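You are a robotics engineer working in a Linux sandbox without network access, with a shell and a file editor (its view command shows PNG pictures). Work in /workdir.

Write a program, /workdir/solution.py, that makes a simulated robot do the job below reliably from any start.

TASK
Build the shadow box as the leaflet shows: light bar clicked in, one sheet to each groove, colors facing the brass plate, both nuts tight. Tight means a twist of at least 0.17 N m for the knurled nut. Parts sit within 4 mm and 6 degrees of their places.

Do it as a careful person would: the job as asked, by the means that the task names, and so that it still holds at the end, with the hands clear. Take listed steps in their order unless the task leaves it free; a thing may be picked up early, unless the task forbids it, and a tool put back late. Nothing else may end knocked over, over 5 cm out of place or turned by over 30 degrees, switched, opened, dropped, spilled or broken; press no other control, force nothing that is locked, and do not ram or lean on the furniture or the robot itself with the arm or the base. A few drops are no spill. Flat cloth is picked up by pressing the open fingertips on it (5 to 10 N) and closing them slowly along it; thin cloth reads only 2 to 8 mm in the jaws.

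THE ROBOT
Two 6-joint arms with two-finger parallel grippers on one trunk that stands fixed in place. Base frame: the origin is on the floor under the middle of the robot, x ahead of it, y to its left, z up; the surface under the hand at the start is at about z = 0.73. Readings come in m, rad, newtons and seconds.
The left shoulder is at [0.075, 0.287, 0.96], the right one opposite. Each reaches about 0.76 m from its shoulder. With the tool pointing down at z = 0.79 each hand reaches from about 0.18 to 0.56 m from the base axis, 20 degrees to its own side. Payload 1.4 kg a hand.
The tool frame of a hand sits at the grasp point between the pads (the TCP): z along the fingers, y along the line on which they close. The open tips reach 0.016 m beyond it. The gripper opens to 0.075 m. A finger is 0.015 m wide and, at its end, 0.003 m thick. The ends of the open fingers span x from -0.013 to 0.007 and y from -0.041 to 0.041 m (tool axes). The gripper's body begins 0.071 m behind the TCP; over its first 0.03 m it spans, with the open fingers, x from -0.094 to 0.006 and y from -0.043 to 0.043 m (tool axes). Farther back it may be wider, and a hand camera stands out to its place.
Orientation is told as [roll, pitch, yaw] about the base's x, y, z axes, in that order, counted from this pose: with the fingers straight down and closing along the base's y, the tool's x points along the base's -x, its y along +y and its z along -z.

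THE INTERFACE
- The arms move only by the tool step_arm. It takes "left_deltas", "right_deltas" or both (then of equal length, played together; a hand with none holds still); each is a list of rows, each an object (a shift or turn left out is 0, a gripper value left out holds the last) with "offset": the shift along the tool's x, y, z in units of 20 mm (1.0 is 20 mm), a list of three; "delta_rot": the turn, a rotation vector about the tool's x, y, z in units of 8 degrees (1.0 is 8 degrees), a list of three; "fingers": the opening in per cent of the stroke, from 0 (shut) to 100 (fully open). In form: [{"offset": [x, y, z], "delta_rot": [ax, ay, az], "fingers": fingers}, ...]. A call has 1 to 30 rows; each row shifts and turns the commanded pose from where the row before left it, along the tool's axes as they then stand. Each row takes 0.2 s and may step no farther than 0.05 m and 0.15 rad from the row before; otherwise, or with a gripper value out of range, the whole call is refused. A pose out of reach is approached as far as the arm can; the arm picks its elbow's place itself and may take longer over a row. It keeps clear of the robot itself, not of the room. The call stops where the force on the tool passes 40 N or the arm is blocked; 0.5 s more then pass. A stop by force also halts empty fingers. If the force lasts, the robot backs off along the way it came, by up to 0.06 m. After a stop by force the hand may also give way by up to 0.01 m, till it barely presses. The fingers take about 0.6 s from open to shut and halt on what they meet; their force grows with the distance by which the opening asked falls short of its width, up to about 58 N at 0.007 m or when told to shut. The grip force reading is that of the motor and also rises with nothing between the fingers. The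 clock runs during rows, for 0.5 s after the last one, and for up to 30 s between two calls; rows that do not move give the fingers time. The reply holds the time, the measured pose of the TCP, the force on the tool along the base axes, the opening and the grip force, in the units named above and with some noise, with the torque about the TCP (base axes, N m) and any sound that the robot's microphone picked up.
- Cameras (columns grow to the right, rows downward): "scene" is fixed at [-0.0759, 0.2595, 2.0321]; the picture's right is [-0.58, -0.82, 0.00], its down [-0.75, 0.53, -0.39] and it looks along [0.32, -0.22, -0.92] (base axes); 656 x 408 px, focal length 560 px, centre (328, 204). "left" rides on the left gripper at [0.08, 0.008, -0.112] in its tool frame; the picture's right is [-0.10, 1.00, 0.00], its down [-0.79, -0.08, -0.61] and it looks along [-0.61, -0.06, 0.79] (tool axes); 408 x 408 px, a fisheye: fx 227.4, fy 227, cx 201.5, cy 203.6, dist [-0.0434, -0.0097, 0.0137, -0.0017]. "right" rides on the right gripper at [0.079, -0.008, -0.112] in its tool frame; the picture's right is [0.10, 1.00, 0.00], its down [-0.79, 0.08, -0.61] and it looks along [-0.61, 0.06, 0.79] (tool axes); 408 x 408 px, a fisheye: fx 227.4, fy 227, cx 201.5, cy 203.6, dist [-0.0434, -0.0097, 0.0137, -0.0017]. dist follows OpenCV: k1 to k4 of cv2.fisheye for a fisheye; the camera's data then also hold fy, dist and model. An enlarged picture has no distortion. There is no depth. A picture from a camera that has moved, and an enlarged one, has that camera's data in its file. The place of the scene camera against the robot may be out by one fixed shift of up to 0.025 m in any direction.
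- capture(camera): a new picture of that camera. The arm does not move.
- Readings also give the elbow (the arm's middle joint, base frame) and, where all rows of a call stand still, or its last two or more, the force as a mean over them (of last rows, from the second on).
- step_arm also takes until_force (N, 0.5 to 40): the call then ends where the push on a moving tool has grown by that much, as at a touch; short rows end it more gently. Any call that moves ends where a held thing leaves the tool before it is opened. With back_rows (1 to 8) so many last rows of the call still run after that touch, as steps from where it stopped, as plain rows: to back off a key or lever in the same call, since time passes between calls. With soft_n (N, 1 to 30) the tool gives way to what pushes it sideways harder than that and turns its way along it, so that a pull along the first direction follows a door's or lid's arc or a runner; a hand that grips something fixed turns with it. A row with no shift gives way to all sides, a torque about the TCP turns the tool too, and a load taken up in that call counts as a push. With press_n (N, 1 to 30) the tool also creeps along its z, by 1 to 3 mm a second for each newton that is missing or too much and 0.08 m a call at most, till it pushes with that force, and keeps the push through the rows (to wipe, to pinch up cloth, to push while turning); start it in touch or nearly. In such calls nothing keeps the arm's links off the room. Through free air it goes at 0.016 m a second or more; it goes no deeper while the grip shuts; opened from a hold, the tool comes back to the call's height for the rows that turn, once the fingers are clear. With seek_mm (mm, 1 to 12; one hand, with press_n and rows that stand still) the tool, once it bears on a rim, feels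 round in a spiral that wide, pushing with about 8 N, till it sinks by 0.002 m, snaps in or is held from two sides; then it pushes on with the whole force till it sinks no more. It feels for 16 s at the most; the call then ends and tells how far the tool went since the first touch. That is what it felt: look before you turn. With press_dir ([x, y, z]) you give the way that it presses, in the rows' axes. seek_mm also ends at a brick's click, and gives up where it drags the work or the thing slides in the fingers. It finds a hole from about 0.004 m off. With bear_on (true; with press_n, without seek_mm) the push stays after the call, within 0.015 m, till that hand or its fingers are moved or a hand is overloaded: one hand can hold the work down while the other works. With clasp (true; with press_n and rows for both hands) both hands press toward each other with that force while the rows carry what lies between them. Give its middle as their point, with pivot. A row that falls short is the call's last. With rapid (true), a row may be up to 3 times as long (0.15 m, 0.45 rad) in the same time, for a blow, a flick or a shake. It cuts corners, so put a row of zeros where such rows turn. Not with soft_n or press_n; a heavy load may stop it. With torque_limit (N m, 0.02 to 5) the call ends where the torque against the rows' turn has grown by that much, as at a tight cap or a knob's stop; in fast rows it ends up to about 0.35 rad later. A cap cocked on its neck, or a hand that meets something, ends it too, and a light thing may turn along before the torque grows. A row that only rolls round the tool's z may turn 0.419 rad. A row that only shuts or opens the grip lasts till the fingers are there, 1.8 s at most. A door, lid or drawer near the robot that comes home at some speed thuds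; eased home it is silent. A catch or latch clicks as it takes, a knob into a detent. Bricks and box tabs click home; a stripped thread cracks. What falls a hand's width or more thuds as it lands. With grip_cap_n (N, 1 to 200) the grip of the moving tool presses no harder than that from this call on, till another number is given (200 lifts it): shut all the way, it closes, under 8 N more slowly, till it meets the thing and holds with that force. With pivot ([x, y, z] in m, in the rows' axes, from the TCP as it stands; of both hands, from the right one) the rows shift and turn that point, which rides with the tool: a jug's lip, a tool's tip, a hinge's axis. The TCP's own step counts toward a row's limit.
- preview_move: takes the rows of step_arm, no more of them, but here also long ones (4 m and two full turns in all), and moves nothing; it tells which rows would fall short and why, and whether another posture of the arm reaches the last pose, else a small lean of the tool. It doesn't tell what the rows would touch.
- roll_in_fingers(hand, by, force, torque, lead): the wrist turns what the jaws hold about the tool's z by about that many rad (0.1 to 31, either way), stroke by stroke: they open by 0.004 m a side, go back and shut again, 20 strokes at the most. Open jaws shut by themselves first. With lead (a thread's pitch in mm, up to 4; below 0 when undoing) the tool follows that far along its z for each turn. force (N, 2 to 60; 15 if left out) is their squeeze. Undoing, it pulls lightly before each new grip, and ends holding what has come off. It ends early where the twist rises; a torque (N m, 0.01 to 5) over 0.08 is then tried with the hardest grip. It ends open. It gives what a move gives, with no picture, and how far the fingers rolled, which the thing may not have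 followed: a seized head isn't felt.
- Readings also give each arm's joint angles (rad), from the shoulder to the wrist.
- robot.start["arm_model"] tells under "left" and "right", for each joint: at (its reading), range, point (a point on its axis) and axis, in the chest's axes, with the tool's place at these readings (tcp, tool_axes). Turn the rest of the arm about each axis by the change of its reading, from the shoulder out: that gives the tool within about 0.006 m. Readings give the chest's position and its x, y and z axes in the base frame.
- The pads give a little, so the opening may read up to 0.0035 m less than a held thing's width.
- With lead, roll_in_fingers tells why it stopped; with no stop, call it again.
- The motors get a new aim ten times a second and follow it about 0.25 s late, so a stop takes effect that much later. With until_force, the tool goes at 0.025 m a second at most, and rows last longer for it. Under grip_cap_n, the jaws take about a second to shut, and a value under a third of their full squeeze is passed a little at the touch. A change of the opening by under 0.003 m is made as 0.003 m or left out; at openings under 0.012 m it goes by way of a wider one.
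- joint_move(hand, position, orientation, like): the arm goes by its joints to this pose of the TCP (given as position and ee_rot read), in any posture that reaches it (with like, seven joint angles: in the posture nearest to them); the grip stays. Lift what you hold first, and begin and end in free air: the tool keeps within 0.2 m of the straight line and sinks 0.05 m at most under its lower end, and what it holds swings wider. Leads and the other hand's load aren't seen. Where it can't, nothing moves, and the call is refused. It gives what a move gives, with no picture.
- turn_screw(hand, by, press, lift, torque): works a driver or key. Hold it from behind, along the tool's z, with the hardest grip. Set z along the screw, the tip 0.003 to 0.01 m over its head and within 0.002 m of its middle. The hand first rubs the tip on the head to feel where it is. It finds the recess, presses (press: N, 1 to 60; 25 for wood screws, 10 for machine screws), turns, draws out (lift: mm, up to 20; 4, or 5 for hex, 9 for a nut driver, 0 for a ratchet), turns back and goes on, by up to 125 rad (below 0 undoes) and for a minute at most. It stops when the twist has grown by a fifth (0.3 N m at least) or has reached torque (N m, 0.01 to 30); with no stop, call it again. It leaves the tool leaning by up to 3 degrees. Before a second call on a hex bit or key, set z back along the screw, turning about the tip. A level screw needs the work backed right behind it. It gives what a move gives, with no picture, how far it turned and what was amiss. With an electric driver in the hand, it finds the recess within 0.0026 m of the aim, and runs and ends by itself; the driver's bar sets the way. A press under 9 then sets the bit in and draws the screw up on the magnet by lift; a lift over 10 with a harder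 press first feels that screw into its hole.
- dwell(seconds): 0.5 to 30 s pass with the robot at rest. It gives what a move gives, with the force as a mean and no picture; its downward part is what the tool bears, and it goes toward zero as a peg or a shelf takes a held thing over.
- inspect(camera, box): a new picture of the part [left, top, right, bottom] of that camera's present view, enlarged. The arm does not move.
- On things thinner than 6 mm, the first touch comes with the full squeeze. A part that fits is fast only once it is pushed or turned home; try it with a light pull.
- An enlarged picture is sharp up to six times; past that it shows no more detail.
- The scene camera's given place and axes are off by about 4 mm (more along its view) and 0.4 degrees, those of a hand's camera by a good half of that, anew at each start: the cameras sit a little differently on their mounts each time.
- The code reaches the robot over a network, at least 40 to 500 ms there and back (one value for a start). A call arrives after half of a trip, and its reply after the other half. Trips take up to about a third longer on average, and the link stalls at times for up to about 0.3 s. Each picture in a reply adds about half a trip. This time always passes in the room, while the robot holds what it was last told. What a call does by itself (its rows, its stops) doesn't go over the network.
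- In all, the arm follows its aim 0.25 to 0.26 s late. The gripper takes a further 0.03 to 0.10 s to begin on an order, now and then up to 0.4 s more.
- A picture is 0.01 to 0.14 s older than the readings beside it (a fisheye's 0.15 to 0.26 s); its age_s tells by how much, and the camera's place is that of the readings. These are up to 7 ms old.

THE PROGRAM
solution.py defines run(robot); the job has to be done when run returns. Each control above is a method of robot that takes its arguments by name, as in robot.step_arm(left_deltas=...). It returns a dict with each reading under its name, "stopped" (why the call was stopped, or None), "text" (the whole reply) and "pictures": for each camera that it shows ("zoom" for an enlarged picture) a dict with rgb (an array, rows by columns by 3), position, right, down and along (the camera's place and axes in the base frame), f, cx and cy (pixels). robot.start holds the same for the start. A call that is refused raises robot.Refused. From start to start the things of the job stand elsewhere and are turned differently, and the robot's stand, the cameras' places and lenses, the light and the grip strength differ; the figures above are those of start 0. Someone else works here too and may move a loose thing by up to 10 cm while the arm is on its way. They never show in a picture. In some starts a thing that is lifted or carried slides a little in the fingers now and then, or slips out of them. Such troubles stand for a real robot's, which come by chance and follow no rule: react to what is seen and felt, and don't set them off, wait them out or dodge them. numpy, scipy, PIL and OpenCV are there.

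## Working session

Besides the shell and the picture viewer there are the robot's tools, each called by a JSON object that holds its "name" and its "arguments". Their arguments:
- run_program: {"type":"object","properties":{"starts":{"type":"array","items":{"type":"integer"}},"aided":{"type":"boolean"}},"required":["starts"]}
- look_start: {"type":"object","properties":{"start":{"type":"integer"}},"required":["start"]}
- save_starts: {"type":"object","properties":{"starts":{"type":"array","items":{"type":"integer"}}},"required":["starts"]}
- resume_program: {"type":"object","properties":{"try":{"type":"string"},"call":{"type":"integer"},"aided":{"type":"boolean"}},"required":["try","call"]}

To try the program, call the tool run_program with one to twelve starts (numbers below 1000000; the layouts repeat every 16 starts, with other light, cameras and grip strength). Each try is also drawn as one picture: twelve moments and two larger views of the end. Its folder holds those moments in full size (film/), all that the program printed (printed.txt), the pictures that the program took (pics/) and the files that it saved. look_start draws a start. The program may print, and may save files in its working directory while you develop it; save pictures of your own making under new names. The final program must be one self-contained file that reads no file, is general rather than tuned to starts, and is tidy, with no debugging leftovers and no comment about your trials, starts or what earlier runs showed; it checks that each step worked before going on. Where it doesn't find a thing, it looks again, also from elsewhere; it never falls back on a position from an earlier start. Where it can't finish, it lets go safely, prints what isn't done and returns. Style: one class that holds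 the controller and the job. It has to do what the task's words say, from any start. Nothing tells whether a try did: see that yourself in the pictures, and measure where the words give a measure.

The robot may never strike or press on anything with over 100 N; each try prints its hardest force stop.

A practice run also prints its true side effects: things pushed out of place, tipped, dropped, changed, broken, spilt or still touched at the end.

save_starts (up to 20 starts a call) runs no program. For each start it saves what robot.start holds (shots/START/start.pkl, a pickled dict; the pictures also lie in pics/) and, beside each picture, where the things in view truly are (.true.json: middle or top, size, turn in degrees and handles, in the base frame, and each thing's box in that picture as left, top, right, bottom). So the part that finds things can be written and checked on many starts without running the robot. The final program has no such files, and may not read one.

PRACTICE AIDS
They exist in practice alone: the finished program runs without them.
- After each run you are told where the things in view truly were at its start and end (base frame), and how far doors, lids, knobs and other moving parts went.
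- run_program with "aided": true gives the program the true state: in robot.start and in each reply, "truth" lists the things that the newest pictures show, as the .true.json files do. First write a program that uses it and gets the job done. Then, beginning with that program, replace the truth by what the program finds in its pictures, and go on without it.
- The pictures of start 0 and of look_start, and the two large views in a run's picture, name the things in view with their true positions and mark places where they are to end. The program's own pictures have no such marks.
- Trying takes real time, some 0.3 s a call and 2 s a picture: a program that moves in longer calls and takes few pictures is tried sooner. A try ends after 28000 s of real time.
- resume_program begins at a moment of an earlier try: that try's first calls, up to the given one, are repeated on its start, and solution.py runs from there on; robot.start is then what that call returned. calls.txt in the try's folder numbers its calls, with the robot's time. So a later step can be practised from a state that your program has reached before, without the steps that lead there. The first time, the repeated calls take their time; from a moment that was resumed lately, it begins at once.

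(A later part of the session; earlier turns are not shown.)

```bash
cd /workdir && cat src/e_motion.py src/f_plan.py src/g_find.py
```

```text
    # ------------------------------------------------------------ moving

    def joints_for(self, hand, pose):
        """The readings at which the tool truly stands at this pose."""
        errors, base = self.arms[hand].errors, frame(shoulder(hand))
        plain = base @ inverse(base @ nudge(errors[BASE])) @ pose @ inverse(nudge(errors[REST]))
        joints = solve(hand, plain) - errors[ZERO]
        return joints - errors[SAG] * gravity_torques(*chain(hand, joints))

    def rows_to(self, hand, aim):
        arm = self.arms[hand]
        step = twist_of(inverse(arm.aim) @ aim)
        count = int(max(np.linalg.norm(step[:3]) / 0.049, np.linalg.norm(step[3:]) / 0.148)) + 1
        arm.aim = aim
        return [{"offset": list(turn(-step[3:] * k / count) @ step[:3] / count / 0.02),
                 "delta_rot": list(step[3:] / count / (8 * DEG))} for k in range(count)]

    def play(self, hand, path, free=True, push=(0, 0, 0), **limits):
        """Passes through joint readings, one a row, leading the soft joints by what they lag."""
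        arm, rows = self.arms[hand], []
        start = arm.joints
        if free:
            arm.wish, arm.way = start, np.zeros(6)
        for count, joints in enumerate([*path, path[-1]]):
            arm.way, arm.wish = (arm.way + (joints - arm.wish) / 0.002).clip(-1, 1), joints
            strain = screws(hand, joints)[:3].T @ push / STIFFNESS * min((count + 1) / len(path), 1)
            aim = joints + lag_terms(hand, joints, arm.way) @ arm.lag + strain
            rows += self.rows_to(hand, chain(hand, aim.clip(JOINT_LOW - 0.05, JOINT_HIGH - 0.005))[2])
        for k in range(0, len(rows), 30):
            self.note(self.robot.step_arm(**{hand + "_deltas": rows[k:k + 30]}, **limits))
            if self.reply["stopped"]:
                self.lose_aim(hand)
                raise Setback(f"the {hand} arm was stopped: {self.reply['stopped']}")
        if free and "out of reach" not in self.reply["text"]:
            self.learn_lag(hand, np.linalg.norm(arm.joints - start))

    def lose_aim(self, hand):
        """The robot has set the arm's aim by itself, to about where the arm stands."""
        arm = self.arms[hand]
        arm.aim, arm.wish, arm.way = arm.read, arm.joints, np.zeros(6)
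        self.unlearn(hand, OFFSET, 0.0, 2 * LAG_SPREAD[OFFSET])

    def unlearn(self, hand, terms, value, doubt):
        arm, terms = self.arms[hand], np.arange(len(LAG_SPREAD))[terms]
        arm.lag[terms] = value
        arm.trust[terms] = arm.trust[:, terms] = 0
        arm.trust[terms, terms] = doubt ** 2

    def learn_lag(self, hand, way_gone):
        """Each joint that has just slid shows how far it lags."""
        arm = self.arms[hand]
        slid = abs(arm.way) == 1
        terms = lag_terms(hand, arm.joints, arm.way)[slid]
        surprise = (solve(hand, arm.aim) - arm.joints)[slid] - terms @ arm.lag
        scatter = terms[:, OFFSET] * AIM_SCATTER
        arm.trust += np.diag(LAG_DRIFT ** 2) * (0.2 + min(way_gone / 0.3, 2))
        expected = terms @ arm.trust @ terms.T + scatter @ scatter.T + np.eye(slid.sum()) * 0.0012 ** 2
        expected *= max(1, surprise @ np.linalg.solve(expected, surprise) / 15)
        gain = np.linalg.solve(expected, terms @ arm.trust).T
        arm.lag += gain @ surprise
        arm.trust -= gain @ terms @ arm.trust

    def glide(self, hand, *poses, pace=0.012, free=True, **options):
        """Moves the tool along straight lines; in contact it goes on from where it was told to be."""
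        arm, path = self.arms[hand], []
        last = self.true_tool(hand, arm.joints if free else arm.wish)[0]
        for pose in poses:
            step = twist_of(inverse(last) @ pose)
            length = max(np.linalg.norm(step[:3]), 0.25 * np.linalg.norm(step[3:]), 1e-6)
            shares = np.linspace(0, 1, int(length / pace) + 2)[1:]
            if free and pose is poses[-1]:
                easing = 1 - np.array([6, 3, 1.2, 0.3]) * MM / length
                shares = np.union1d(shares, easing[easing > 1 - shares[0]])
            path += [self.joints_for(hand, between(last, pose, share)) for share in shares]
            last = pose
        self.play(hand, path, free, **options)

    def swing(self, hand, *postures, pace=0.1):
        """Moves by the joints, starting and ending each leg gently."""
        path = [self.arms[hand].joints]
        for goal in postures:
            count = int(np.linalg.norm(goal - path[-1]) / pace) + 3
            speeds = np.minimum(np.minimum(np.arange(count) + 1, count - np.arange(count)), 3)
            path += list(path[-1] + np.outer(np.cumsum(speeds) / speeds.sum(), goal - path[-1]))
        self.play(hand, path[1:])

    def grip(self, hand, gap, **options):
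        rows = [{"fingers": float(np.clip(gap / 0.075 * 100, 0, 100))}]
        self.note(self.robot.step_arm(**{hand + "_deltas": rows}, **options))
        return self.arms[hand].gap

    # ------------------------------------------------------------ keeping clear

    def things(self):
        """The shapes of both hands and of all parts."""
        forms = {hand: hand_shape(round(arm.gap / MM)) for hand, arm in self.arms.items()}
        forms.update({name: part.form for name, part in self.parts.items()})
        return forms

    def load(self, hand):
        return [name for name, part in self.parts.items() if part.parent == hand]

    def gauge(self, hand, gap=None, ignore=(), laden=True):
        """A function that tells how much room the arm has, beyond its doubt, at some readings."""
        other, load = OTHER[hand], self.load(hand)
        links = arm_points(other, self.arms[other].joints)
        fixed = np.array([*self.furniture.values(), *zip(links - 0.05, links + 0.05)])
        world = [(np.eye(4), fixed)]
        for name, form in self.things().items():
            if name not in (hand, *load, *ignore):
                world.append((inverse(self.where(name)), form.boxes + np.c_[both(0.02 * (name == other))].T))
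        body = [hand_shape(round((self.arms[hand].gap if gap is None else gap) / MM)).skin]
        body += [carry(self.parts[name].pose, self.parts[name].form.skin) for name in load if laden]
        body = np.vstack(body)
        margins = np.r_[0.5 * MM + 0.04 * np.linalg.norm(body - TIP, axis=1), np.full(len(links), 0.045)]

        def clearance(joints):
            points = np.vstack([carry(self.true_tool(hand, joints)[0], body), arm_points(hand, joints)])
            upper_arm = np.linspace(shoulder(hand) - 0.04 * Z, chain(hand, joints)[0][2], 6)
            least = min(0.03, cdist(points[:len(body):5], upper_arm).min() - 0.06)
            for back, boxes in world:
                own = carry(back, points)
                near = outside(own, boxes[:, 0].min(0), boxes[:, 1].max(0)) < margins + least
                if near.any():
                    gaps = outside(own[near, None], boxes[:, 0], boxes[:, 1]).min(1)
                    least = min(least, (gaps - margins[near]).min())
            return least
        return clearance

    def best_pose(self, hand, options, gap=None, ignore=(), spare=0.0):
        """Of options (cost, poses to be reached), the number of the one with the most room."""
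        clearance = self.gauge(hand, gap, ignore, laden=False)
        postures = [[self.joints_for(hand, pose) for pose in poses] for _, poses in options]
        costs = [cost + np.exp(-min(map(joint_room, joints)) / (4 * DEG))
                 for (cost, _), joints in zip(options, postures)]
        best, least = None, np.inf
        for number in np.argsort(costs):
            cost = costs[number]
            for joints in postures[number]:
                if cost < least:
                    cost += np.exp((spare - clearance(joints)) / (2 * MM))
            if cost < least:
                best, least = number, cost
        return best, least

    def route(self, hand, goal):
        """Postures that lead to the goal through free air, from a lazily checked road map."""
        start, clearance = self.arms[hand].joints, self.gauge(hand)
        ends = [(chain(hand, joints)[2], clearance(joints)) for joints in (start, goal)]

        def free(joints):
            tool = chain(hand, joints)[2]
            needs = [room + 0.15 * np.linalg.norm(tool[:3, 3] - pose[:3, 3]) for pose, room in ends]
            return clearance(joints) > min(12 * MM, *needs) - 1.5 * MM

        nodes, checked = [start, goal], {}
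        for count in (0, 20, 60, 200):
            for share in self.rng.uniform(-0.4, 1.4, count).clip(0, 1):
                pose = chain(hand, start + share * (goal - start))[2]
                pose[:3, 3] += Z * self.rng.uniform(0, 0.16) + self.rng.normal(size=3) * self.rng.uniform(0, 0.08)
                joints = solve(hand, pose).clip(JOINT_LOW + 0.05, JOINT_HIGH - 0.05)
                if free(joints):
                    nodes.append(joints)
            lengths = np.linalg.norm(np.array(nodes)[:, None] - nodes, axis=2) + 0.05
            for _ in range(3 * count + 1):
                for (a, b), passable in checked.items():
                    lengths[a, b] *= passable
                before = dijkstra(lengths, indices=1, return_predecessors=True)[1]
                if before[0] < 0:
                    break
                way = [0]
                while way[-1] != 1:
                    way.append(before[way[-1]])
                for a, b in zip(way, way[1:]):
                    if (a, b) not in checked:
                        steps = np.linspace(nodes[a], nodes[b], int(lengths[a, b] / 0.035) + 2)
                        checked[a, b] = checked[b, a] = all(map(free, self.rng.permutation(steps)))
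                    if not checked[a, b]:
                        break
                else:
                    return [nodes[k] for k in way[1:]]
        raise Setback(f"the {hand} arm finds no free way")

    def travel(self, hand, pose):
        goal = self.joints_for(hand, pose).clip(JOINT_LOW + 0.02, JOINT_HIGH - 0.02)
        if abs(goal - self.arms[hand].joints).max() > 0.03:
            self.swing(hand, *self.route(hand, goal))

    def park(self, hand):
        side = HANDS[hand]
        self.travel(hand, frame((0.21, 0.44 * side, 1.02), pointing(40 * DEG * side, 10 * DEG)))

    def park_both(self):
        for hand in HANDS:
            self.park(hand)

    def watch(self, hand, points, yaw):
        """Sets a free hand's camera where it sees some points from aside; tells if it got there."""
        arm, options = self.arms[hand], []
        self.grip(hand, 0.075)
        for aside, tilt, distance in product(range(-60, 61, 15), (0, 15, 30, 45), (0.23, 0.28, 0.34)):
            target = arm.mount[:3, 3] + distance * turn(-Y * 22 * DEG) @ Z
            pose = frame(points.mean(0), pointing(yaw + aside * DEG, tilt * DEG)) @ frame(-target)
            if joint_room(self.joints_for(hand, pose)) > 0:
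                hidden = 1 - self.in_sight(points, carry(pose, arm.mount[:3, 3]), hand).mean()
                options.append((5 * hidden + (aside / 60) ** 2 + 4 * distance - tilt / 100, [pose]))
        for _ in range(min(4, len(options))):
            number, cost = self.best_pose(hand, options, spare=0.015)
            with suppress(Setback):
                if cost < 7:
                    self.travel(hand, options.pop(number)[1][0])
                    return True
        return False

    # ------------------------------------------------------------ finding

    def likely_poses(self, picture, form, rest, middle, reach):
        """Poses of a resting shape within reach of a point that suit a picture, best first."""
        step, back = 1.5 * MM, inverse(self.camera(picture["hand"])[0])
        marks, courses, spots, halo = template(form, rest)
        span, rim = int(reach / step), int(np.linalg.norm(marks, axis=1).max() / step) + 8
        grid = (np.moveaxis(np.indices([2 * (span + rim) + 1] * 2), 0, -1) - span - rim) * step

        @lru_cache(maxsize=None)
        def layers(height):
            points = np.dstack([grid, np.full(grid.shape[:2], height * MM)]) + middle
            pixels = project(picture, carry(back, points))
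            view, shown = pick(picture["smooth"], pixels), in_picture(picture, pixels, 4)
            colour = likeness(view, form.colour) if form.colour else 0
            return [layer * shown for layer in (*edge_fields(view), colour)]

        def mean(points, yaw, kinds=repeat(8)):
            cells = np.round(points @ turn(Z * yaw)[:2].T / step).astype(int) + rim
            return sum(layers(round(z / MM))[kind][i:i + 2 * span:2, j:j + 2 * span:2] / len(points)
                       for (i, j), z, kind in zip(cells, points[:, 2], kinds))

        yaws = np.arange(0, 360, 4) * DEG
        scores = np.array([mean(marks, yaw, np.round((courses + yaw) / np.pi * 8).astype(int) % 8)
                           + mean(spots, yaw) - 0.6 * np.max([mean(side, yaw) for side in halo], 0)
                           for yaw in yaws])
        while True:
            k, i, j = np.unravel_index(scores.argmax(), scores.shape)
            yield spot(*middle + np.array([2 * i - span, 2 * j - span, 0]) * step, yaws[k]) @ rest
            alike = abs(np.sin(yaws - yaws[k])) * rim * step < 0.04
            scores[alike, max(i - 5, 0):i + 6, max(j - 5, 0):j + 6] = -1

    def suppose(self, hand, name, pose):
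        """Enters a part where a hand's camera shows it, so that it shares that camera's error."""
        self.put(name, pose, spread(4, 4, 0.3, yaw=2.5))
        camera, slopes = self.camera(hand)
        ray, flow = (pose - camera)[:3, 3], adjoint(frame(-pose[:3, 3])) @ slopes
        mixing, index = np.eye(len(self.covariance)), self.parts[name].index
        own = mixing[index:index + 6]
        own += np.vstack([flow[:3] - np.outer(ray / ray[2], flow[2]), np.outer(Z, flow[5])])
        own[:] = adjoint(frame(rotation=pose[:3, :3].T)) @ own
        self.covariance = mixing @ self.covariance @ mixing.T

    def either_way(self, hand, name, pose):
        """The better fit of a part to a close-up: at this pose, or turned half round."""
        corners = carry(pose, self.parts[name].form.corners)
        picture, fits = self.photo(hand, corners), []
        middle = frame((corners.min(0) + corners.max(0)) / 2)
        for way in (0, np.pi):
            self.suppose(hand, name, middle @ spot(yaw=way) @ inverse(middle) @ pose)
            fits.append(self.match(picture, [name]))
        return max(fits, key=lambda fit: fit.evidence)

    def ground(self, name, point):
        """The height of the table or tray under a part."""
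        places = [carry(inverse(self.where(tray)), point) for tray in TRAYS.values()
                  if tray in self.parts and tray != name]
        return TABLE + TRAY_FLOOR * any(abs(x) < 0.127 and abs(y) < 0.157 for x, y, _ in places)

    def pick_out(self, hand, name, form, middle, reach):
        """Searches a hand's present view for a part, and tells if it was found."""
        middle, fits = np.r_[middle[:2], self.ground(name, middle)], []
        picture = self.photo(hand, middle + reach * COMPASS if reach < 0.19 else None)
        others = [self.where(other)[:3, 3] for other in self.parts.keys() - {name, *TRAYS.values()}]
        self.put(name, frame(middle), spread(), form=form)
        for poses in islice(zip(*[self.likely_poses(picture, form, rest, middle, reach)
                                  for rest in form.rests]), 8):
            for pose in poses:
                point = pose[:3, 3]
                if name in TRAYS.values() or all(np.hypot(*(point - p)[:2]) > 0.015 for p in others):
                    pose = lifted(pose, self.ground(name, point) - middle[2])
                    fits.append(self.either_way(hand, name, pose))
            if any(fit.quality > 0.68 for fit in fits):
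                break
        fits = [fit for fit in fits if fit.quality > FOUND]
        if fits:
            self.adopt(max(fits, key=lambda fit: fit.evidence))
        return bool(fits)

    def find(self, hand, name, form, middle, reach):
        """Looks down on a place from several sides, ever more widely, till it finds a part."""
        side = HANDS[hand]
        self.grip(hand, 0)
        for yaw, back, wider in ((90, 0.03, 0), (40, 0.03, 0.03), (90, 0.11, 0.1), (0, 0.05, 0.1)):
            x, y, _ = middle - back * turn(-Z * yaw * DEG * side)[:, 0]
            with suppress(Setback):
                self.travel(hand, frame((np.clip(x, 0.25, 0.39), max(y * side, 0) * side, 1.0),
                                        pointing(-yaw * DEG * side, -8 * DEG)))
            if self.pick_out(hand, name, form, middle, reach + wider):
                return
        self.put(name, spot(*middle[:2], TABLE), spread(), form=form)
        raise Setback(f"the {name} is not to be found")

    def find_loose_parts(self):
        for name, form in (("lid", LID), ("light bar", BAR), ("right nut", NUT), ("left nut", NUT)):
            self.parts.pop(name, None)
        for name, form in (("lid", LID), ("light bar", BAR), ("right nut", NUT), ("left nut", NUT)):
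            self.find("right", name, form, self.where("wood tray")[:3, 3], 0.15)

    def survey(self):
        """Finds the plinth, both trays and what is in them."""
        for hand in HANDS:
            self.sight_fingers(hand)
            self.park(hand)
        for hand, form in (("left", PAPER_TRAY), ("right", WOOD_TRAY)):
            self.find(hand, "plinth", PLINTH, np.array([0.38, 0, TABLE]), 0.2)
            self.find(hand, TRAYS[hand], form, np.array([0.39, 0.3 * HANDS[hand], TABLE]), 0.2)
            if hand == "left":
                self.park(hand)
        self.find_loose_parts()
        for name, rack in zip(("left side", "right side"), SIDE_RACKS):
            self.put(name, spot(*np.array(rack) * MM, TRAY_FLOOR), spread(1, 3, 0.2, 0.2, 1.5, 1),
                     "paper tray", SIDE)
        for hand, racks in (("left", PAPER_RACKS), ("right", WOOD_RACKS)):
            for name, rack in zip(RACKED[hand], racks):
                self.put(name, spot(*np.array(rack) * MM, TRAY_FLOOR), spread(2, 0.5, 0.2, 2.5, 0.1, 0.5),
                         TRAYS[hand], SHEET)
        self.middle = np.mean([self.where(tray)[:3, 3] for tray in TRAYS.values()], axis=0)
        x, y, _ = self.middle
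        self.furniture["leaflet"] = [(x + 0.225, y - 0.3, 0), (x + 0.5, y + 0.3, 1.0)]
        del self.furniture["unseen things"]

    def sort_sheets(self, hand):
        """Tells the sheets in a tray apart by their colours."""
        names, misfits = RACKED[hand], []
        self.watch(hand, np.vstack([carry(self.where(name), SHEET_BORDER) for name in names]), 0)
        for name in names:
            picture = self.photo(hand, self.outline(name))
            self.see(picture, name)
            camera, points = self.camera(hand)[0], carry(self.where(name), SHEET_BORDER)
            pixels = project(picture, carry(inverse(camera), points))
            shown = self.in_sight(points, camera[:3, 3]) & in_picture(picture, pixels)
            colours = pick(picture["smooth"], pixels[None])[0]
            misfits.append([-likeness(colours, SHEETS[other])[shown].sum() for other in names])
        order = linear_sum_assignment(misfits)[1]
        self.parts.update(zip([names[k] for k in order], [self.parts[name] for name in names]))
```

```bash
cd /workdir && cat src/h_hold.py src/i_seat.py
```

```text
    # ------------------------------------------------------------ taking hold

    def holds(self, hand, name):
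        """Tells if the fingers' gap is the part's width, whichever way it is held."""
        form = self.parts[name].form
        closing = self.where(hand)[:3, 1] @ self.where(name)[:3, :3]
        width = np.ptp(form.corners[:, 2]) if abs(closing[2]) > 0.9 else form.width
        return max(width - 3.5 * MM, 0.6 * MM) < self.arms[hand].gap < width + 2 * MM

    def take_hold(self, hand, name, grasp, gap, way=Z):
        """Brings the open fingers round a part, looking twice on the way, and shuts them."""
        self.grip(hand, gap)
        self.travel(hand, frame(0.035 * way) @ self.where(name) @ grasp)
        for height, doubt in ((0.022, 4), (0, 1)):
            self.loosen(name, spread(doubt, doubt, doubt / 4, yaw=doubt / 2))
            if not self.look(hand, name):
                raise Setback(f"the {name} is not where it was", name)
            self.glide(hand, frame(height * way) @ self.where(name) @ grasp, pace=0.008)
        self.grip(hand, 0)
        if not self.holds(hand, name):
            self.grip(hand, gap)
            raise Setback(f"the fingers have missed the {name}", name)

    def take_over(self, hand, name, grasp):
        """Enters a part as held: the pads have centred and squared it."""
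        askew = twist_of(inverse(self.where(hand)) @ self.where(name) @ grasp)
        self.put(name, nudge(askew * (1, 0, 1, 0, 1, 0)) @ inverse(grasp), spread(), hand)
        self.loosen(name, spread(1, 0.3, 1, 0.5, 1.5, 1))
        self.unlearn(hand, WEIGHT, 0.0, 1.0)
        self.relax(hand)

    def attach(self, name, parent, doubt):
        self.put(name, inverse(self.where(parent)) @ self.where(name), doubt, parent)

    def relax(self, hand):
        """Takes the strain out of an arm that has been held back."""
        self.play(hand, [self.arms[hand].joints])

    def rise(self, hand, height):
        """Goes straight up, as far as the arm reaches."""
        poses = [lifted(self.where(hand), h) for h in np.arange(height, 0.015, -0.01)]
        within = [pose for pose in poses if joint_room(self.joints_for(hand, pose)) > 0.04]
        self.glide(hand, (within + poses[-1:])[0])

    def take(self, hand, name, plans, gap, height):
        """Picks a part up by the best of some plans (cost, grasp, place); returns the place."""
        here, plinth = self.where(name), self.where("plinth")
        options = [(cost, [pose @ grasp for pose in (here, lifted(here, 0.035), plinth @ place,
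                                                     lifted(plinth @ place, height))])
                   for cost, grasp, place in plans]
        if self.parts[name].parent != hand:
            number, cost = self.best_pose(hand, options, gap - 6 * MM, [name])
            _, grasp, self.destination = plans[number]
            self.take_hold(hand, name, grasp, gap)
            self.take_over(hand, name, grasp)
            self.rise(hand, height)
        return self.destination

    # ------------------------------------------------------------ sliding things over the table

    def drag(self, hand, name, grasp, poses):
        """Pinches a wall of a thing and slides the thing through these poses."""
        gap = self.parts[name].form.width + 5.5 * MM
        self.take_hold(hand, name, grasp, gap)
        self.attach(name, hand, spread(1, 1, 1, 1, 1, 1))
        try:
            self.glide(hand, *[pose @ grasp for pose in poses], free=False)
            trail = (poses[-1] - self.where(name))[:2, 3].clip(-0.02, 0.02)
            self.glide(hand, spot(*trail) @ poses[-1] @ grasp, free=False)
        finally:
            pose = self.where(name)
            self.put(name, spot(*pose[:2, 3], TABLE, heading(pose)), spread(5, 5, yaw=4))
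            self.relax(hand)
            self.grip(hand, gap)
        self.rise(hand, 0.035)
        if not self.look(hand, name):
            raise Setback(f"the {name} has not come along", name)

    def face_plinth(self):
        """Turns the plinth's brass plate to the robot, where both hands reach all of it."""
        x, y, _ = self.middle
        goal = spot(max(0.28, x - 0.135), y - np.clip(y, -0.02, 0.02), TABLE, -np.pi / 2)
        for _ in range(5):
            pose = self.where("plinth")
            angle = wrap(heading(goal) - heading(pose))
            if abs(angle) < 6 * DEG and np.linalg.norm((pose - goal)[:3, 3]) < 0.015:
                return
            plans = []
            for hand in HANDS:
                ways = []
                for side, midway, share in product(both(1), (0.33, 0.36, 0.39, 0.42), (1, 0.5)):
                    grasp = pinch((-20 * side, 50.8, 21.5), np.pi / 2 * (1 - side))
                    poses = [spot(max(midway, x - 0.12), y, TABLE, heading(pose) + share * angle * k)
                             for k in np.linspace(0, 1, 9)] + [goal] * (share == 1)
                    ways.append((1 - share + abs(midway - pose[0, 3]), grasp, poses))
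                options = [(cost, [lifted(p @ grasp, 0.01) for p in (lifted(pose, 0.025), pose, *poses)])
                           for cost, grasp, poses in ways]
                number, cost = self.best_pose(hand, options, 0.028, ["plinth"])
                plans.append((cost, hand, *ways[number][1:]))
            _, hand, grasp, poses = min(plans, key=lambda plan: plan[0])
            self.park(OTHER[hand])
            self.drag(hand, "plinth", grasp, poses)
        raise Setback("the plinth does not turn", "plinth")

    def slide_tray(self, hand, distance):
        """Slides a hand's tray away from the robot by its rim, or toward it."""
        name = TRAYS[hand]
        start = self.where(name)
        goal = spot(distance) @ start
        grasps = [pinch((x, y, 5.5), yaw) for x in (0, -30, 30, -56, 56, -90, 90) for y in both(158.1)
                  for yaw in (0, np.pi)]
        options = [(abs(grasp[0, 3]) * 10 + 0.3 * (carry(start, grasp[:3, 3] * distance)[0] < start[0, 3])
                    + np.exp(-joint_room(self.joints_for(hand, goal @ grasp)) / (4 * DEG)),
                    [start @ grasp, lifted(start @ grasp, 0.035)]) for grasp in grasps]
        grasp = grasps[self.best_pose(hand, options, 9 * MM, [name])[0]]
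        self.park(OTHER[hand])
        try:
            self.drag(hand, name, grasp, [goal])
        finally:
            self.slid[hand] += (self.where(name) - start)[0, 3]

    def fetch_tray(self, hand, nearest):
        """Brings a tray to where its hand reaches the racks."""
        x = self.where(TRAYS[hand])[0, 3]
        if not nearest - 0.012 < x < 0.425:
            self.slide_tray(hand, np.clip(x, nearest, 0.41) - x)
            return True
        return False

    def return_trays(self):
        for hand in HANDS:
            while abs(self.slid[hand]) > 0.03:
                self.slide_tray(hand, -self.slid[hand])
        self.park_both()

    # ------------------------------------------------------------ setting in

    def built(self, *but):
        """The plinth and the wooden parts on it."""
        return ["plinth"] + [name for name in self.load("plinth")
                             if self.parts[name].form.colour == WALNUT and name not in but]

    def foot(self, name):
        corners = self.parts[name].form.corners
        return corners[corners[:, 2] < MM]

    def off_place(self, name, place):
        """How far a part's foot is beside and above its place on the plinth."""
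        foot = self.foot(name)
        shifts = carry(inverse(self.where("plinth") @ place) @ self.where(name), foot) - foot
        return np.linalg.norm(shifts[:, :2], axis=1).max(), shifts[:, 2].mean()

    def over(self, name, place, height):
        """The tool's pose that holds a part over its place on the plinth."""
        return lifted(self.where("plinth") @ place, height) @ inverse(self.parts[name].pose)

    def sight(self, name, stray):
        """Measures a part against the plinth with all cameras at hand."""
        self.loosen("plinth", spread(1, 1, yaw=0.5))
        middle = carry(self.where(name), self.foot(name)).mean(0)
        about = np.vstack([self.outline(name), middle + 0.06 * np.vstack([COMPASS, Z, -Z])])
        strays = [(name, stray), ("plinth", spread(6, 6, yaw=3))]
        seen = [self.look(camera, name, *self.built(name), about=about, strays=strays)
                for camera in self.cameras]
        if not seen[0]:
            raise Setback(f"the {name} is not seen over its place", name, "plinth")

    def sight_load(self, name):
        if not self.holds(self.parts[name].parent, name):
            raise Setback(f"the {name} has slipped from the fingers", name)
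        self.loosen(name, spread(0.5, 0.1, 0.5, 0.2, 0.7, 0.2))
        self.sight(name, spread(5, 0.2, 5, 0.5, 5, 2))

    def bring(self, hand, name, place, rim, yaw=None):
        """Carries a part over its place; the other hand may watch it, facing the given way."""
        self.travel(hand, self.over(name, place, rim + 0.015))
        self.cameras = [hand]
        if yaw is not None:
            foot = carry(lifted(self.where("plinth") @ place, rim + 8 * MM), self.foot(name))
            if self.watch(OTHER[hand], np.vstack(np.linspace(foot, foot.mean(0), 4)[:3]), yaw):
                self.cameras.insert(0, OTHER[hand])
        self.sight_load(name)

    def enter(self, hand, name, place, rim):
        """Dabs a held part at an opening, whose rim it meets at this height, till it goes in."""
        for attempt in range(28):
            if attempt % 4 == 0:
                self.glide(hand, self.over(name, place, rim + 7 * MM))
                self.sight_load(name)
            self.glide(hand, self.over(name, place, rim + 3.5 * MM))
            if self.off_place(name, place)[0] < 1.8 * MM:
                self.glide(hand, self.over(name, place, rim - 6 * MM), pace=2 * MM, free=False)
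                if self.off_place(name, place)[1] < rim - 2 * MM:
                    return
        raise Setback(f"the {name} does not go in")

    def press(self, hand, name, place, force):
        """Pushes a part down on its place and returns how high above it the part stays."""
        self.glide(hand, self.over(name, place, 0), pace=5 * MM, free=False)
        self.play(hand, [self.arms[hand].wish] * 3, free=False, push=-force * Z)
        return self.off_place(name, place)[1]

    def confirm(self, name, place, height):
        beside, above = self.off_place(name, place)
        if beside > 4 * MM or above > height:
            raise Setback(f"the {name} is not in its place")

    def let_go(self, hand, name, place, gap, doubt):
        self.relax(hand)
        self.put(name, place, doubt, "plinth")
        self.grip(hand, gap)
        self.unlearn(hand, WEIGHT, 0.0, 0.3)
        self.rise(hand, 0.04)

    def leave(self, hand, name, place, gap, doubt):
        """Lets go of a part that is seen to be home, and sees that it stays there."""
        self.sight_load(name)
        self.confirm(name, place, 3 * MM)
        self.let_go(hand, name, place, gap, doubt)
        self.sight(name, spread(3, 3, 5, 1, 2, 1))
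        self.confirm(name, place, 2.5 * MM)
        if len(self.cameras) > 1:
            self.park(OTHER[hand])

    def set_down(self, hand, name, place, gap):
        """Stands a part where the other hand reaches it."""
        self.bring(hand, name, place, 0)
        self.glide(hand, self.over(name, place, 5 * MM))
        self.glide(hand, self.over(name, place, -4 * MM), pace=2 * MM, free=False)
        self.let_go(hand, name, place, gap, spread(2, 2, yaw=2))
        self.park(hand)
```

```bash
cd /workdir && cat src/j_steps.py src/k_main.py; ls src dev tmp; cat dev/build.sh
```

```text
    # ------------------------------------------------------------ the leaflet's steps

    def begin(self, hand):
        if not self.load(OTHER[hand]):
            self.park(OTHER[hand])

    def right_bar(self):
        """Takes the bar up from lying on its side, and hands it over with its lamps on top."""
        name = "light bar"
        if not self.load("right"):
            pose = self.where(name)
            self.watch("right", self.outline(name), np.arctan(pose[1, 2] / pose[0, 2]))
            self.adopt(self.either_way("right", name, pose))
        roll = np.sign(self.where(name)[2, 1]) if not self.load("right") else 1
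        flat = inverse(BAR.rests[1])
        plans = [(tilt / 50, flat @ pinch((x, 0, 1.5), yaw, tilt * DEG),
                  spot(0, 0, 0.19, way) @ spin(-X * np.sign(way) * 45 * DEG))
                 for x in both(38) for yaw in (0, np.pi) for tilt in (0, 10) for way in both(np.pi / 2)]
        place = self.take("right", name, plans, 28 * MM, 0.04)
        self.travel("right", self.over(name, place, 0))
        held = carry(inverse(self.parts[name].pose), TIP)[0]
        grasp = pinch((-np.sign(held) * 12, 0, 7), np.pi * (self.where(name)[0, 0] < 0))
        self.take_hold("left", name, grasp, 20 * MM, self.where(name)[:3, 2])
        self.take_over("left", name, grasp)
        self.grip("right", 32 * MM)
        self.glide("right", self.where("right") @ spot(z=-0.04))
        self.park("right")
        self.destination = spot(0, 35 * MM, 22 * MM, np.pi * (self.where(name)[0, 0] * grasp[0, 0] > 0))

    def fit_bar(self):
        name = "light bar"
        self.begin("right")
        if self.parts[name].parent is None and self.fetch_tray("right", 0):
            self.find_loose_parts()
        if self.parts[name].parent != "left" and self.where(name)[2, 2] < 0.8:
            self.right_bar()
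        hand = "left" if self.load("left") else "right"
        plans = [(tilt / 50 + abs(x) / 500, pinch((x, 0, 7), yaw, tilt * DEG),
                  spot(0, 35 * MM, 22 * MM, way))
                 for x in (-20, 0, 20) for yaw in (0, np.pi) for tilt in (0, 10, 20) for way in (0, np.pi)]
        place = self.take(hand, name, plans, 16 * MM, 0.04)
        self.bring(hand, name, place, 4.5 * MM)
        self.enter(hand, name, place, 4.5 * MM)
        for force in (8, 14, 20, 26, 32):
            self.press(hand, name, place, force)
            if "heard" in self.reply["text"]:
                break
        else:
            raise Setback("the light bar has not clicked")
        self.leave(hand, name, place, 14 * MM, spread(0.3, 0.3, 1))

    def take_side(self, hand, name, places):
        side = HANDS[hand]
        plans = [(abs(tilt) / 40 + k / 10, pinch((0, 21 * side, 110), 90 * DEG * side, tilt * DEG), place)
                 for tilt in (-10, 0, 10, 20, 30) for k, place in enumerate(places)]
        self.begin(hand)
        return self.take(hand, name, plans, 26 * MM, 0.05)

    def fit_side(self, hand):
        name, side = hand + " side", HANDS[hand]
        if hand == "right" and self.parts[name].parent in ("paper tray", "left"):
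            halts = [spot(x * MM, y * MM, 26 * MM, -np.pi / 2) for x, y in ((0, 0), (0, -30), (-15, -40))]
            self.set_down("left", name, self.take_side("left", name, halts), 26 * MM)
        place = self.take_side(hand, name, [spot(-78.25 * MM * side, 0, 8 * MM, np.pi / 2 * (1 - side))])
        self.bring(hand, name, place, 18 * MM, 60 * DEG * side)
        self.enter(hand, name, place, 18 * MM)
        for force in (4, 10, 20):
            if self.press(hand, name, place, force) < 1.5 * MM:
                break
        self.leave(hand, name, place, 21 * MM, spread(0.3, 0.3, 0.3, 0.2, 0.7, 0.2))

    def sort_trays(self):
        for hand, nearest in (("left", 0.345), ("right", 0)):
            self.begin(hand)
            self.fetch_tray(hand, nearest)
            self.sort_sheets(hand)

    def fit_sheet(self, name):
        hand = "left" if name in RACKED["left"] else "right"
        place = spot(0, (3 - list(SHEETS).index(name)) * 14 * MM, 26 * MM)
        plans = [(abs(x) / 500 + tilt / 200, pinch((x, 0, 100), np.pi / 2 * (1 - HANDS[hand]), tilt * DEG), place)
                 for x in (-30, -15, 0, 15, 30) for tilt in range(0, 41, 5)]
        self.begin(hand)
        self.take(hand, name, plans, 20 * MM, 0.122)
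        self.bring(hand, name, place, 114 * MM, 30 * DEG * HANDS[hand])
        self.enter(hand, name, place, 114 * MM)
        self.glide(hand, self.over(name, place, 2 * MM), pace=6 * MM, free=False)
        self.leave(hand, name, place, 7 * MM, spread(2, 0.5, 0.5, 0.3, 0.3, 0.3))

    def fit_lid(self):
        hand, name = "right", "lid"
        plans = [(abs(yaw % 180 - 90) / -300 + tilt / 30, pinch((0, 0, 21), yaw * DEG, tilt * DEG),
                  spot(z=140 * MM, yaw=way))
                 for yaw in range(0, 360, 15) for tilt in (0, 10) for way in (0, np.pi)]
        self.begin(hand)
        place = self.take(hand, name, plans, 36 * MM, 0.05)
        self.bring(hand, name, place, 27 * MM, -60 * DEG)
        self.enter(hand, name, place, 27 * MM)
        self.press(hand, name, place, 3)
        self.leave(hand, name, place, 34 * MM, spread(0.5, 0.5, 0.3, 0.2, 0.2, 0.3))

    def take_nut(self, hand, name, targets, yaws):
        """Picks a nut up, to be held over one of the targets with the hand turned one of these ways."""
        here, plinth = heading(self.where(name)), heading(self.where("plinth"))
        plans = [(0.1 * k, pinch((0, 0, 3), first * DEG - here),
                  spot(*np.array(target) * MM, 152 * MM, (last - first) * DEG + here - plinth))
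                 for first in range(-90, 91, 15) for k, last in enumerate(yaws) for target in targets]
        self.begin(hand)
        return self.take(hand, name, plans, 32 * MM, 0.04)

    def start_nut(self, hand):
        """Slips a nut over a rod, down to where the thread begins."""
        name, side = NUTS[hand], HANDS[hand]
        if hand == "left" and self.parts[name].parent in (None, "right"):
            halt = self.take_nut("right", name, [(-35, -35), (0, -42)], (60, 45, 75, 90))
            self.set_down("right", name, halt, 32 * MM)
        place = self.take_nut(hand, name, [(-99 * side, 0)], -side * np.array([45, 30, 60]))
        self.bring(hand, name, place, 15 * MM)
        self.enter(hand, name, place, 15 * MM)
        self.press(hand, name, place, 0)
        self.relax(hand)
        self.put(name, lifted(place, 6 * MM), spread(0.3, 0.3, 1), "plinth")
        self.grip(hand, 38 * MM)

    def round_nut(self, name, yaw):
        return frame(self.where(name)[:3, 3]) @ pinch((0, 0, 4), yaw)

    def sweep(self, hand, name):
        """The hand's turns, clockwise, for the longest stroke that it can make on a nut."""
        yaws = np.arange(105, -106, -7.5) * DEG - HANDS[hand] * 45 * DEG
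        fine = [joint_room(self.joints_for(hand, self.round_nut(name, yaw))) > 0.06 for yaw in yaws]
        return max(np.split(yaws, np.flatnonzero(np.diff(fine)) + 1)[not fine[0]::2], key=len)

    def wind_back(self, hand, name, yaw):
        """Turns the open hand round a nut for a new stroke; returns the nut's height over the lid."""
        now = heading(self.where(hand) @ frame(rotation=DOWN))
        now += 2 * np.pi * round((yaw - now - np.pi / 2) / (2 * np.pi))
        turns = np.linspace(now, yaw, int(abs(yaw - now) / 0.135) + 2)[1:]
        self.glide(hand, *[self.round_nut(name, a) for a in turns], pace=0.05)
        self.sight_nut(hand, name)
        self.glide(hand, self.round_nut(name, yaw))
        return self.parts[name].pose[2, 3] - self.parts["lid"].pose[2, 3] - 12 * MM

    def sight_nut(self, hand, name):
        self.loosen("plinth", spread(1.5, 1.5, yaw=1))
        self.loosen(name, spread(z=0.4))
        if not self.look(hand, name, *self.built(), about=carry(self.where(name), 5 * NUT.corners),
                         strays=[("plinth", spread(6, 6, yaw=3))]):
            raise Setback(f"the {name} is not seen on its rod", "plinth")

    def stroke(self, hand, name, yaws):
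        """Turns a nut on; returns the angle after which it was tight, if it was."""
        self.grip(hand, 0)
        start, tight = self.where(hand), False
        if self.holds(hand, name):
            try:
                self.glide(hand, *[self.round_nut(name, yaw) for yaw in yaws], pace=0.05,
                           free=False, torque_limit=0.25)
            except Setback:
                tight = "torque" in self.reply["stopped"]
        angle = (heading(start) - heading(self.where(hand)) + 0.5) % (2 * np.pi) - 0.5
        self.relax(hand)
        self.grip(hand, 38 * MM)
        self.parts[name].pose = lifted(self.parts[name].pose, -angle / (2 * np.pi) * MM)
        return angle if tight else np.inf

    def screw(self, hand, slack=None):
        """Turns a nut till it is tight or, given a slack, till it stands so high over the lid."""
        name = NUTS[hand]
        yaws = self.sweep(hand, name)
        if np.linalg.norm((self.where(hand) - self.round_nut(name, 0))[:3, 3]) > 8 * MM:
            self.begin(hand)
            self.grip(hand, 38 * MM)
            self.travel(hand, lifted(self.round_nut(name, yaws[0]), 0.025))
            self.sight_nut(hand, name)
        for _ in range(int(70 / (yaws[0] - yaws[-1]))):
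            height = self.wind_back(hand, name, yaws[0])
            if slack and height < slack or self.stroke(hand, name, yaws) < 0.5 and height < 1.5 * MM:
                self.rise(hand, 0.03)
                return
        raise Setback(f"the {name} does not come tight")

    # ------------------------------------------------------------ the whole job

    def steps(self):
        return [("find the parts", self.survey),
                ("turn the plinth", self.face_plinth),
                ("click in the light bar", self.fit_bar),
                *[(f"set in the {hand} side", partial(self.fit_side, hand)) for hand in ("right", "left")],
                ("tell the sheets apart", self.sort_trays),
                *[(f"slide in the {name}", partial(self.fit_sheet, name)) for name in SHEETS],
                ("put on the lid", self.fit_lid),
                ("start the right nut", partial(self.start_nut, "right")),
                ("run down the right nut", partial(self.screw, "right", 1.8 * MM)),
                ("start the left nut", partial(self.start_nut, "left")),
                ("tighten the left nut", partial(self.screw, "left")),
                ("tighten the right nut", partial(self.screw, "right")),
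                ("check the left nut", partial(self.screw, "left")),
                ("put the trays back", self.return_trays)]

    def recover(self, lost):
        """Gets the hands clear after a setback and looks for what may have moved."""
        for hand in HANDS:
            self.relax(hand)
            for name in self.load(hand):
                if not self.holds(hand, name):
                    self.attach(name, None, spread())
                    raise Setback(f"the {name} has fallen")
            if self.where(hand)[2, 3] < 1.0:
                self.rise(hand, 0.05)
        for name in lost:
            if self.parts[name].parent in TRAYS.values():
                name = self.parts[name].parent
            if self.parts[name].parent is None:
                middle = self.where(name)[:3, 3]
                hand = min(HANDS, key=lambda h: len(self.load(h)) - HANDS[h] * middle[1])
                self.begin(hand)
                self.find(hand, name, self.parts[name].form, middle, 0.12)

    def attempt(self, step):
        """Tries a step a few times, and tells if it has worked."""
        lost = None
        for _ in range(5):
            try:
                if lost is not None:
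                    self.recover(lost)
                step()
                return True
            except Setback as setback:
                print(f"Setback: {setback}.")
                lost = setback.lost
        return False

    def run(self):
        steps = self.steps()
        while steps and self.attempt(steps[0][1]):
            steps.pop(0)
        if steps:
            print("Not done: " + ", ".join(title for title, _ in steps) + ".")
        else:
            print("The shadow box is built.")


def run(robot):
    ShadowBoxJob(robot).run()
dev:
b_shapes_dims.py
build.sh
dbg.py
devjob.py
e1.py
e10.py
e11.py
e12.py
e13.py
e14.py
e15.py
e2.py
e3.py
e4.py
e5.py
e6.py
e7.py
e8.py
e9.py
fit0.py
kin.py
lib0.py
off.py

src:
a_math.py
b_shapes.py
c_vision.py
d_filter.py
e_motion.py
f_plan.py
g_find.py
h_hold.py
i_seat.py
j_steps.py
k_main.py

tmp:
d1.txt
d2.txt
dbr.py
dry.py
ed.py
f1.py
f2.py
feas.py
feas2.py
feas3.py
fing.py
fing2.py
h.py
k.py
l.sh
lf.py
m.png
m1.png
mont.py
mv.py
rb.py
rec.py
res1.pkl
s.sh
s1.py
s2.py
s3.py
scenes0.png
scenes1.png
src_v1
steps.py
sv.py
sv2.py
t1.py
tab.py
v.py
w.py
#!/bin/bash
# usage: dev/build.sh 'python line or file' [run_startN call] -> solution.py
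cd /workdir; cat src/[a-y]_*.py dev/dbg.py dev/devjob.py > solution.py
if [ -f "$1" ]; then cat "$1" >> solution.py; else echo "$1" >> solution.py; fi
if [ -n "$2" ]; then python3 -c "
import base64,zlib,glob
f=glob.glob('runs/$2/ck_$3.pkl')[0]
print('CK=%r'%base64.b64encode(zlib.compress(open(f,'rb').read())).decode())" >> solution.py; fi
python3 -m py_compile solution.py && echo built
```

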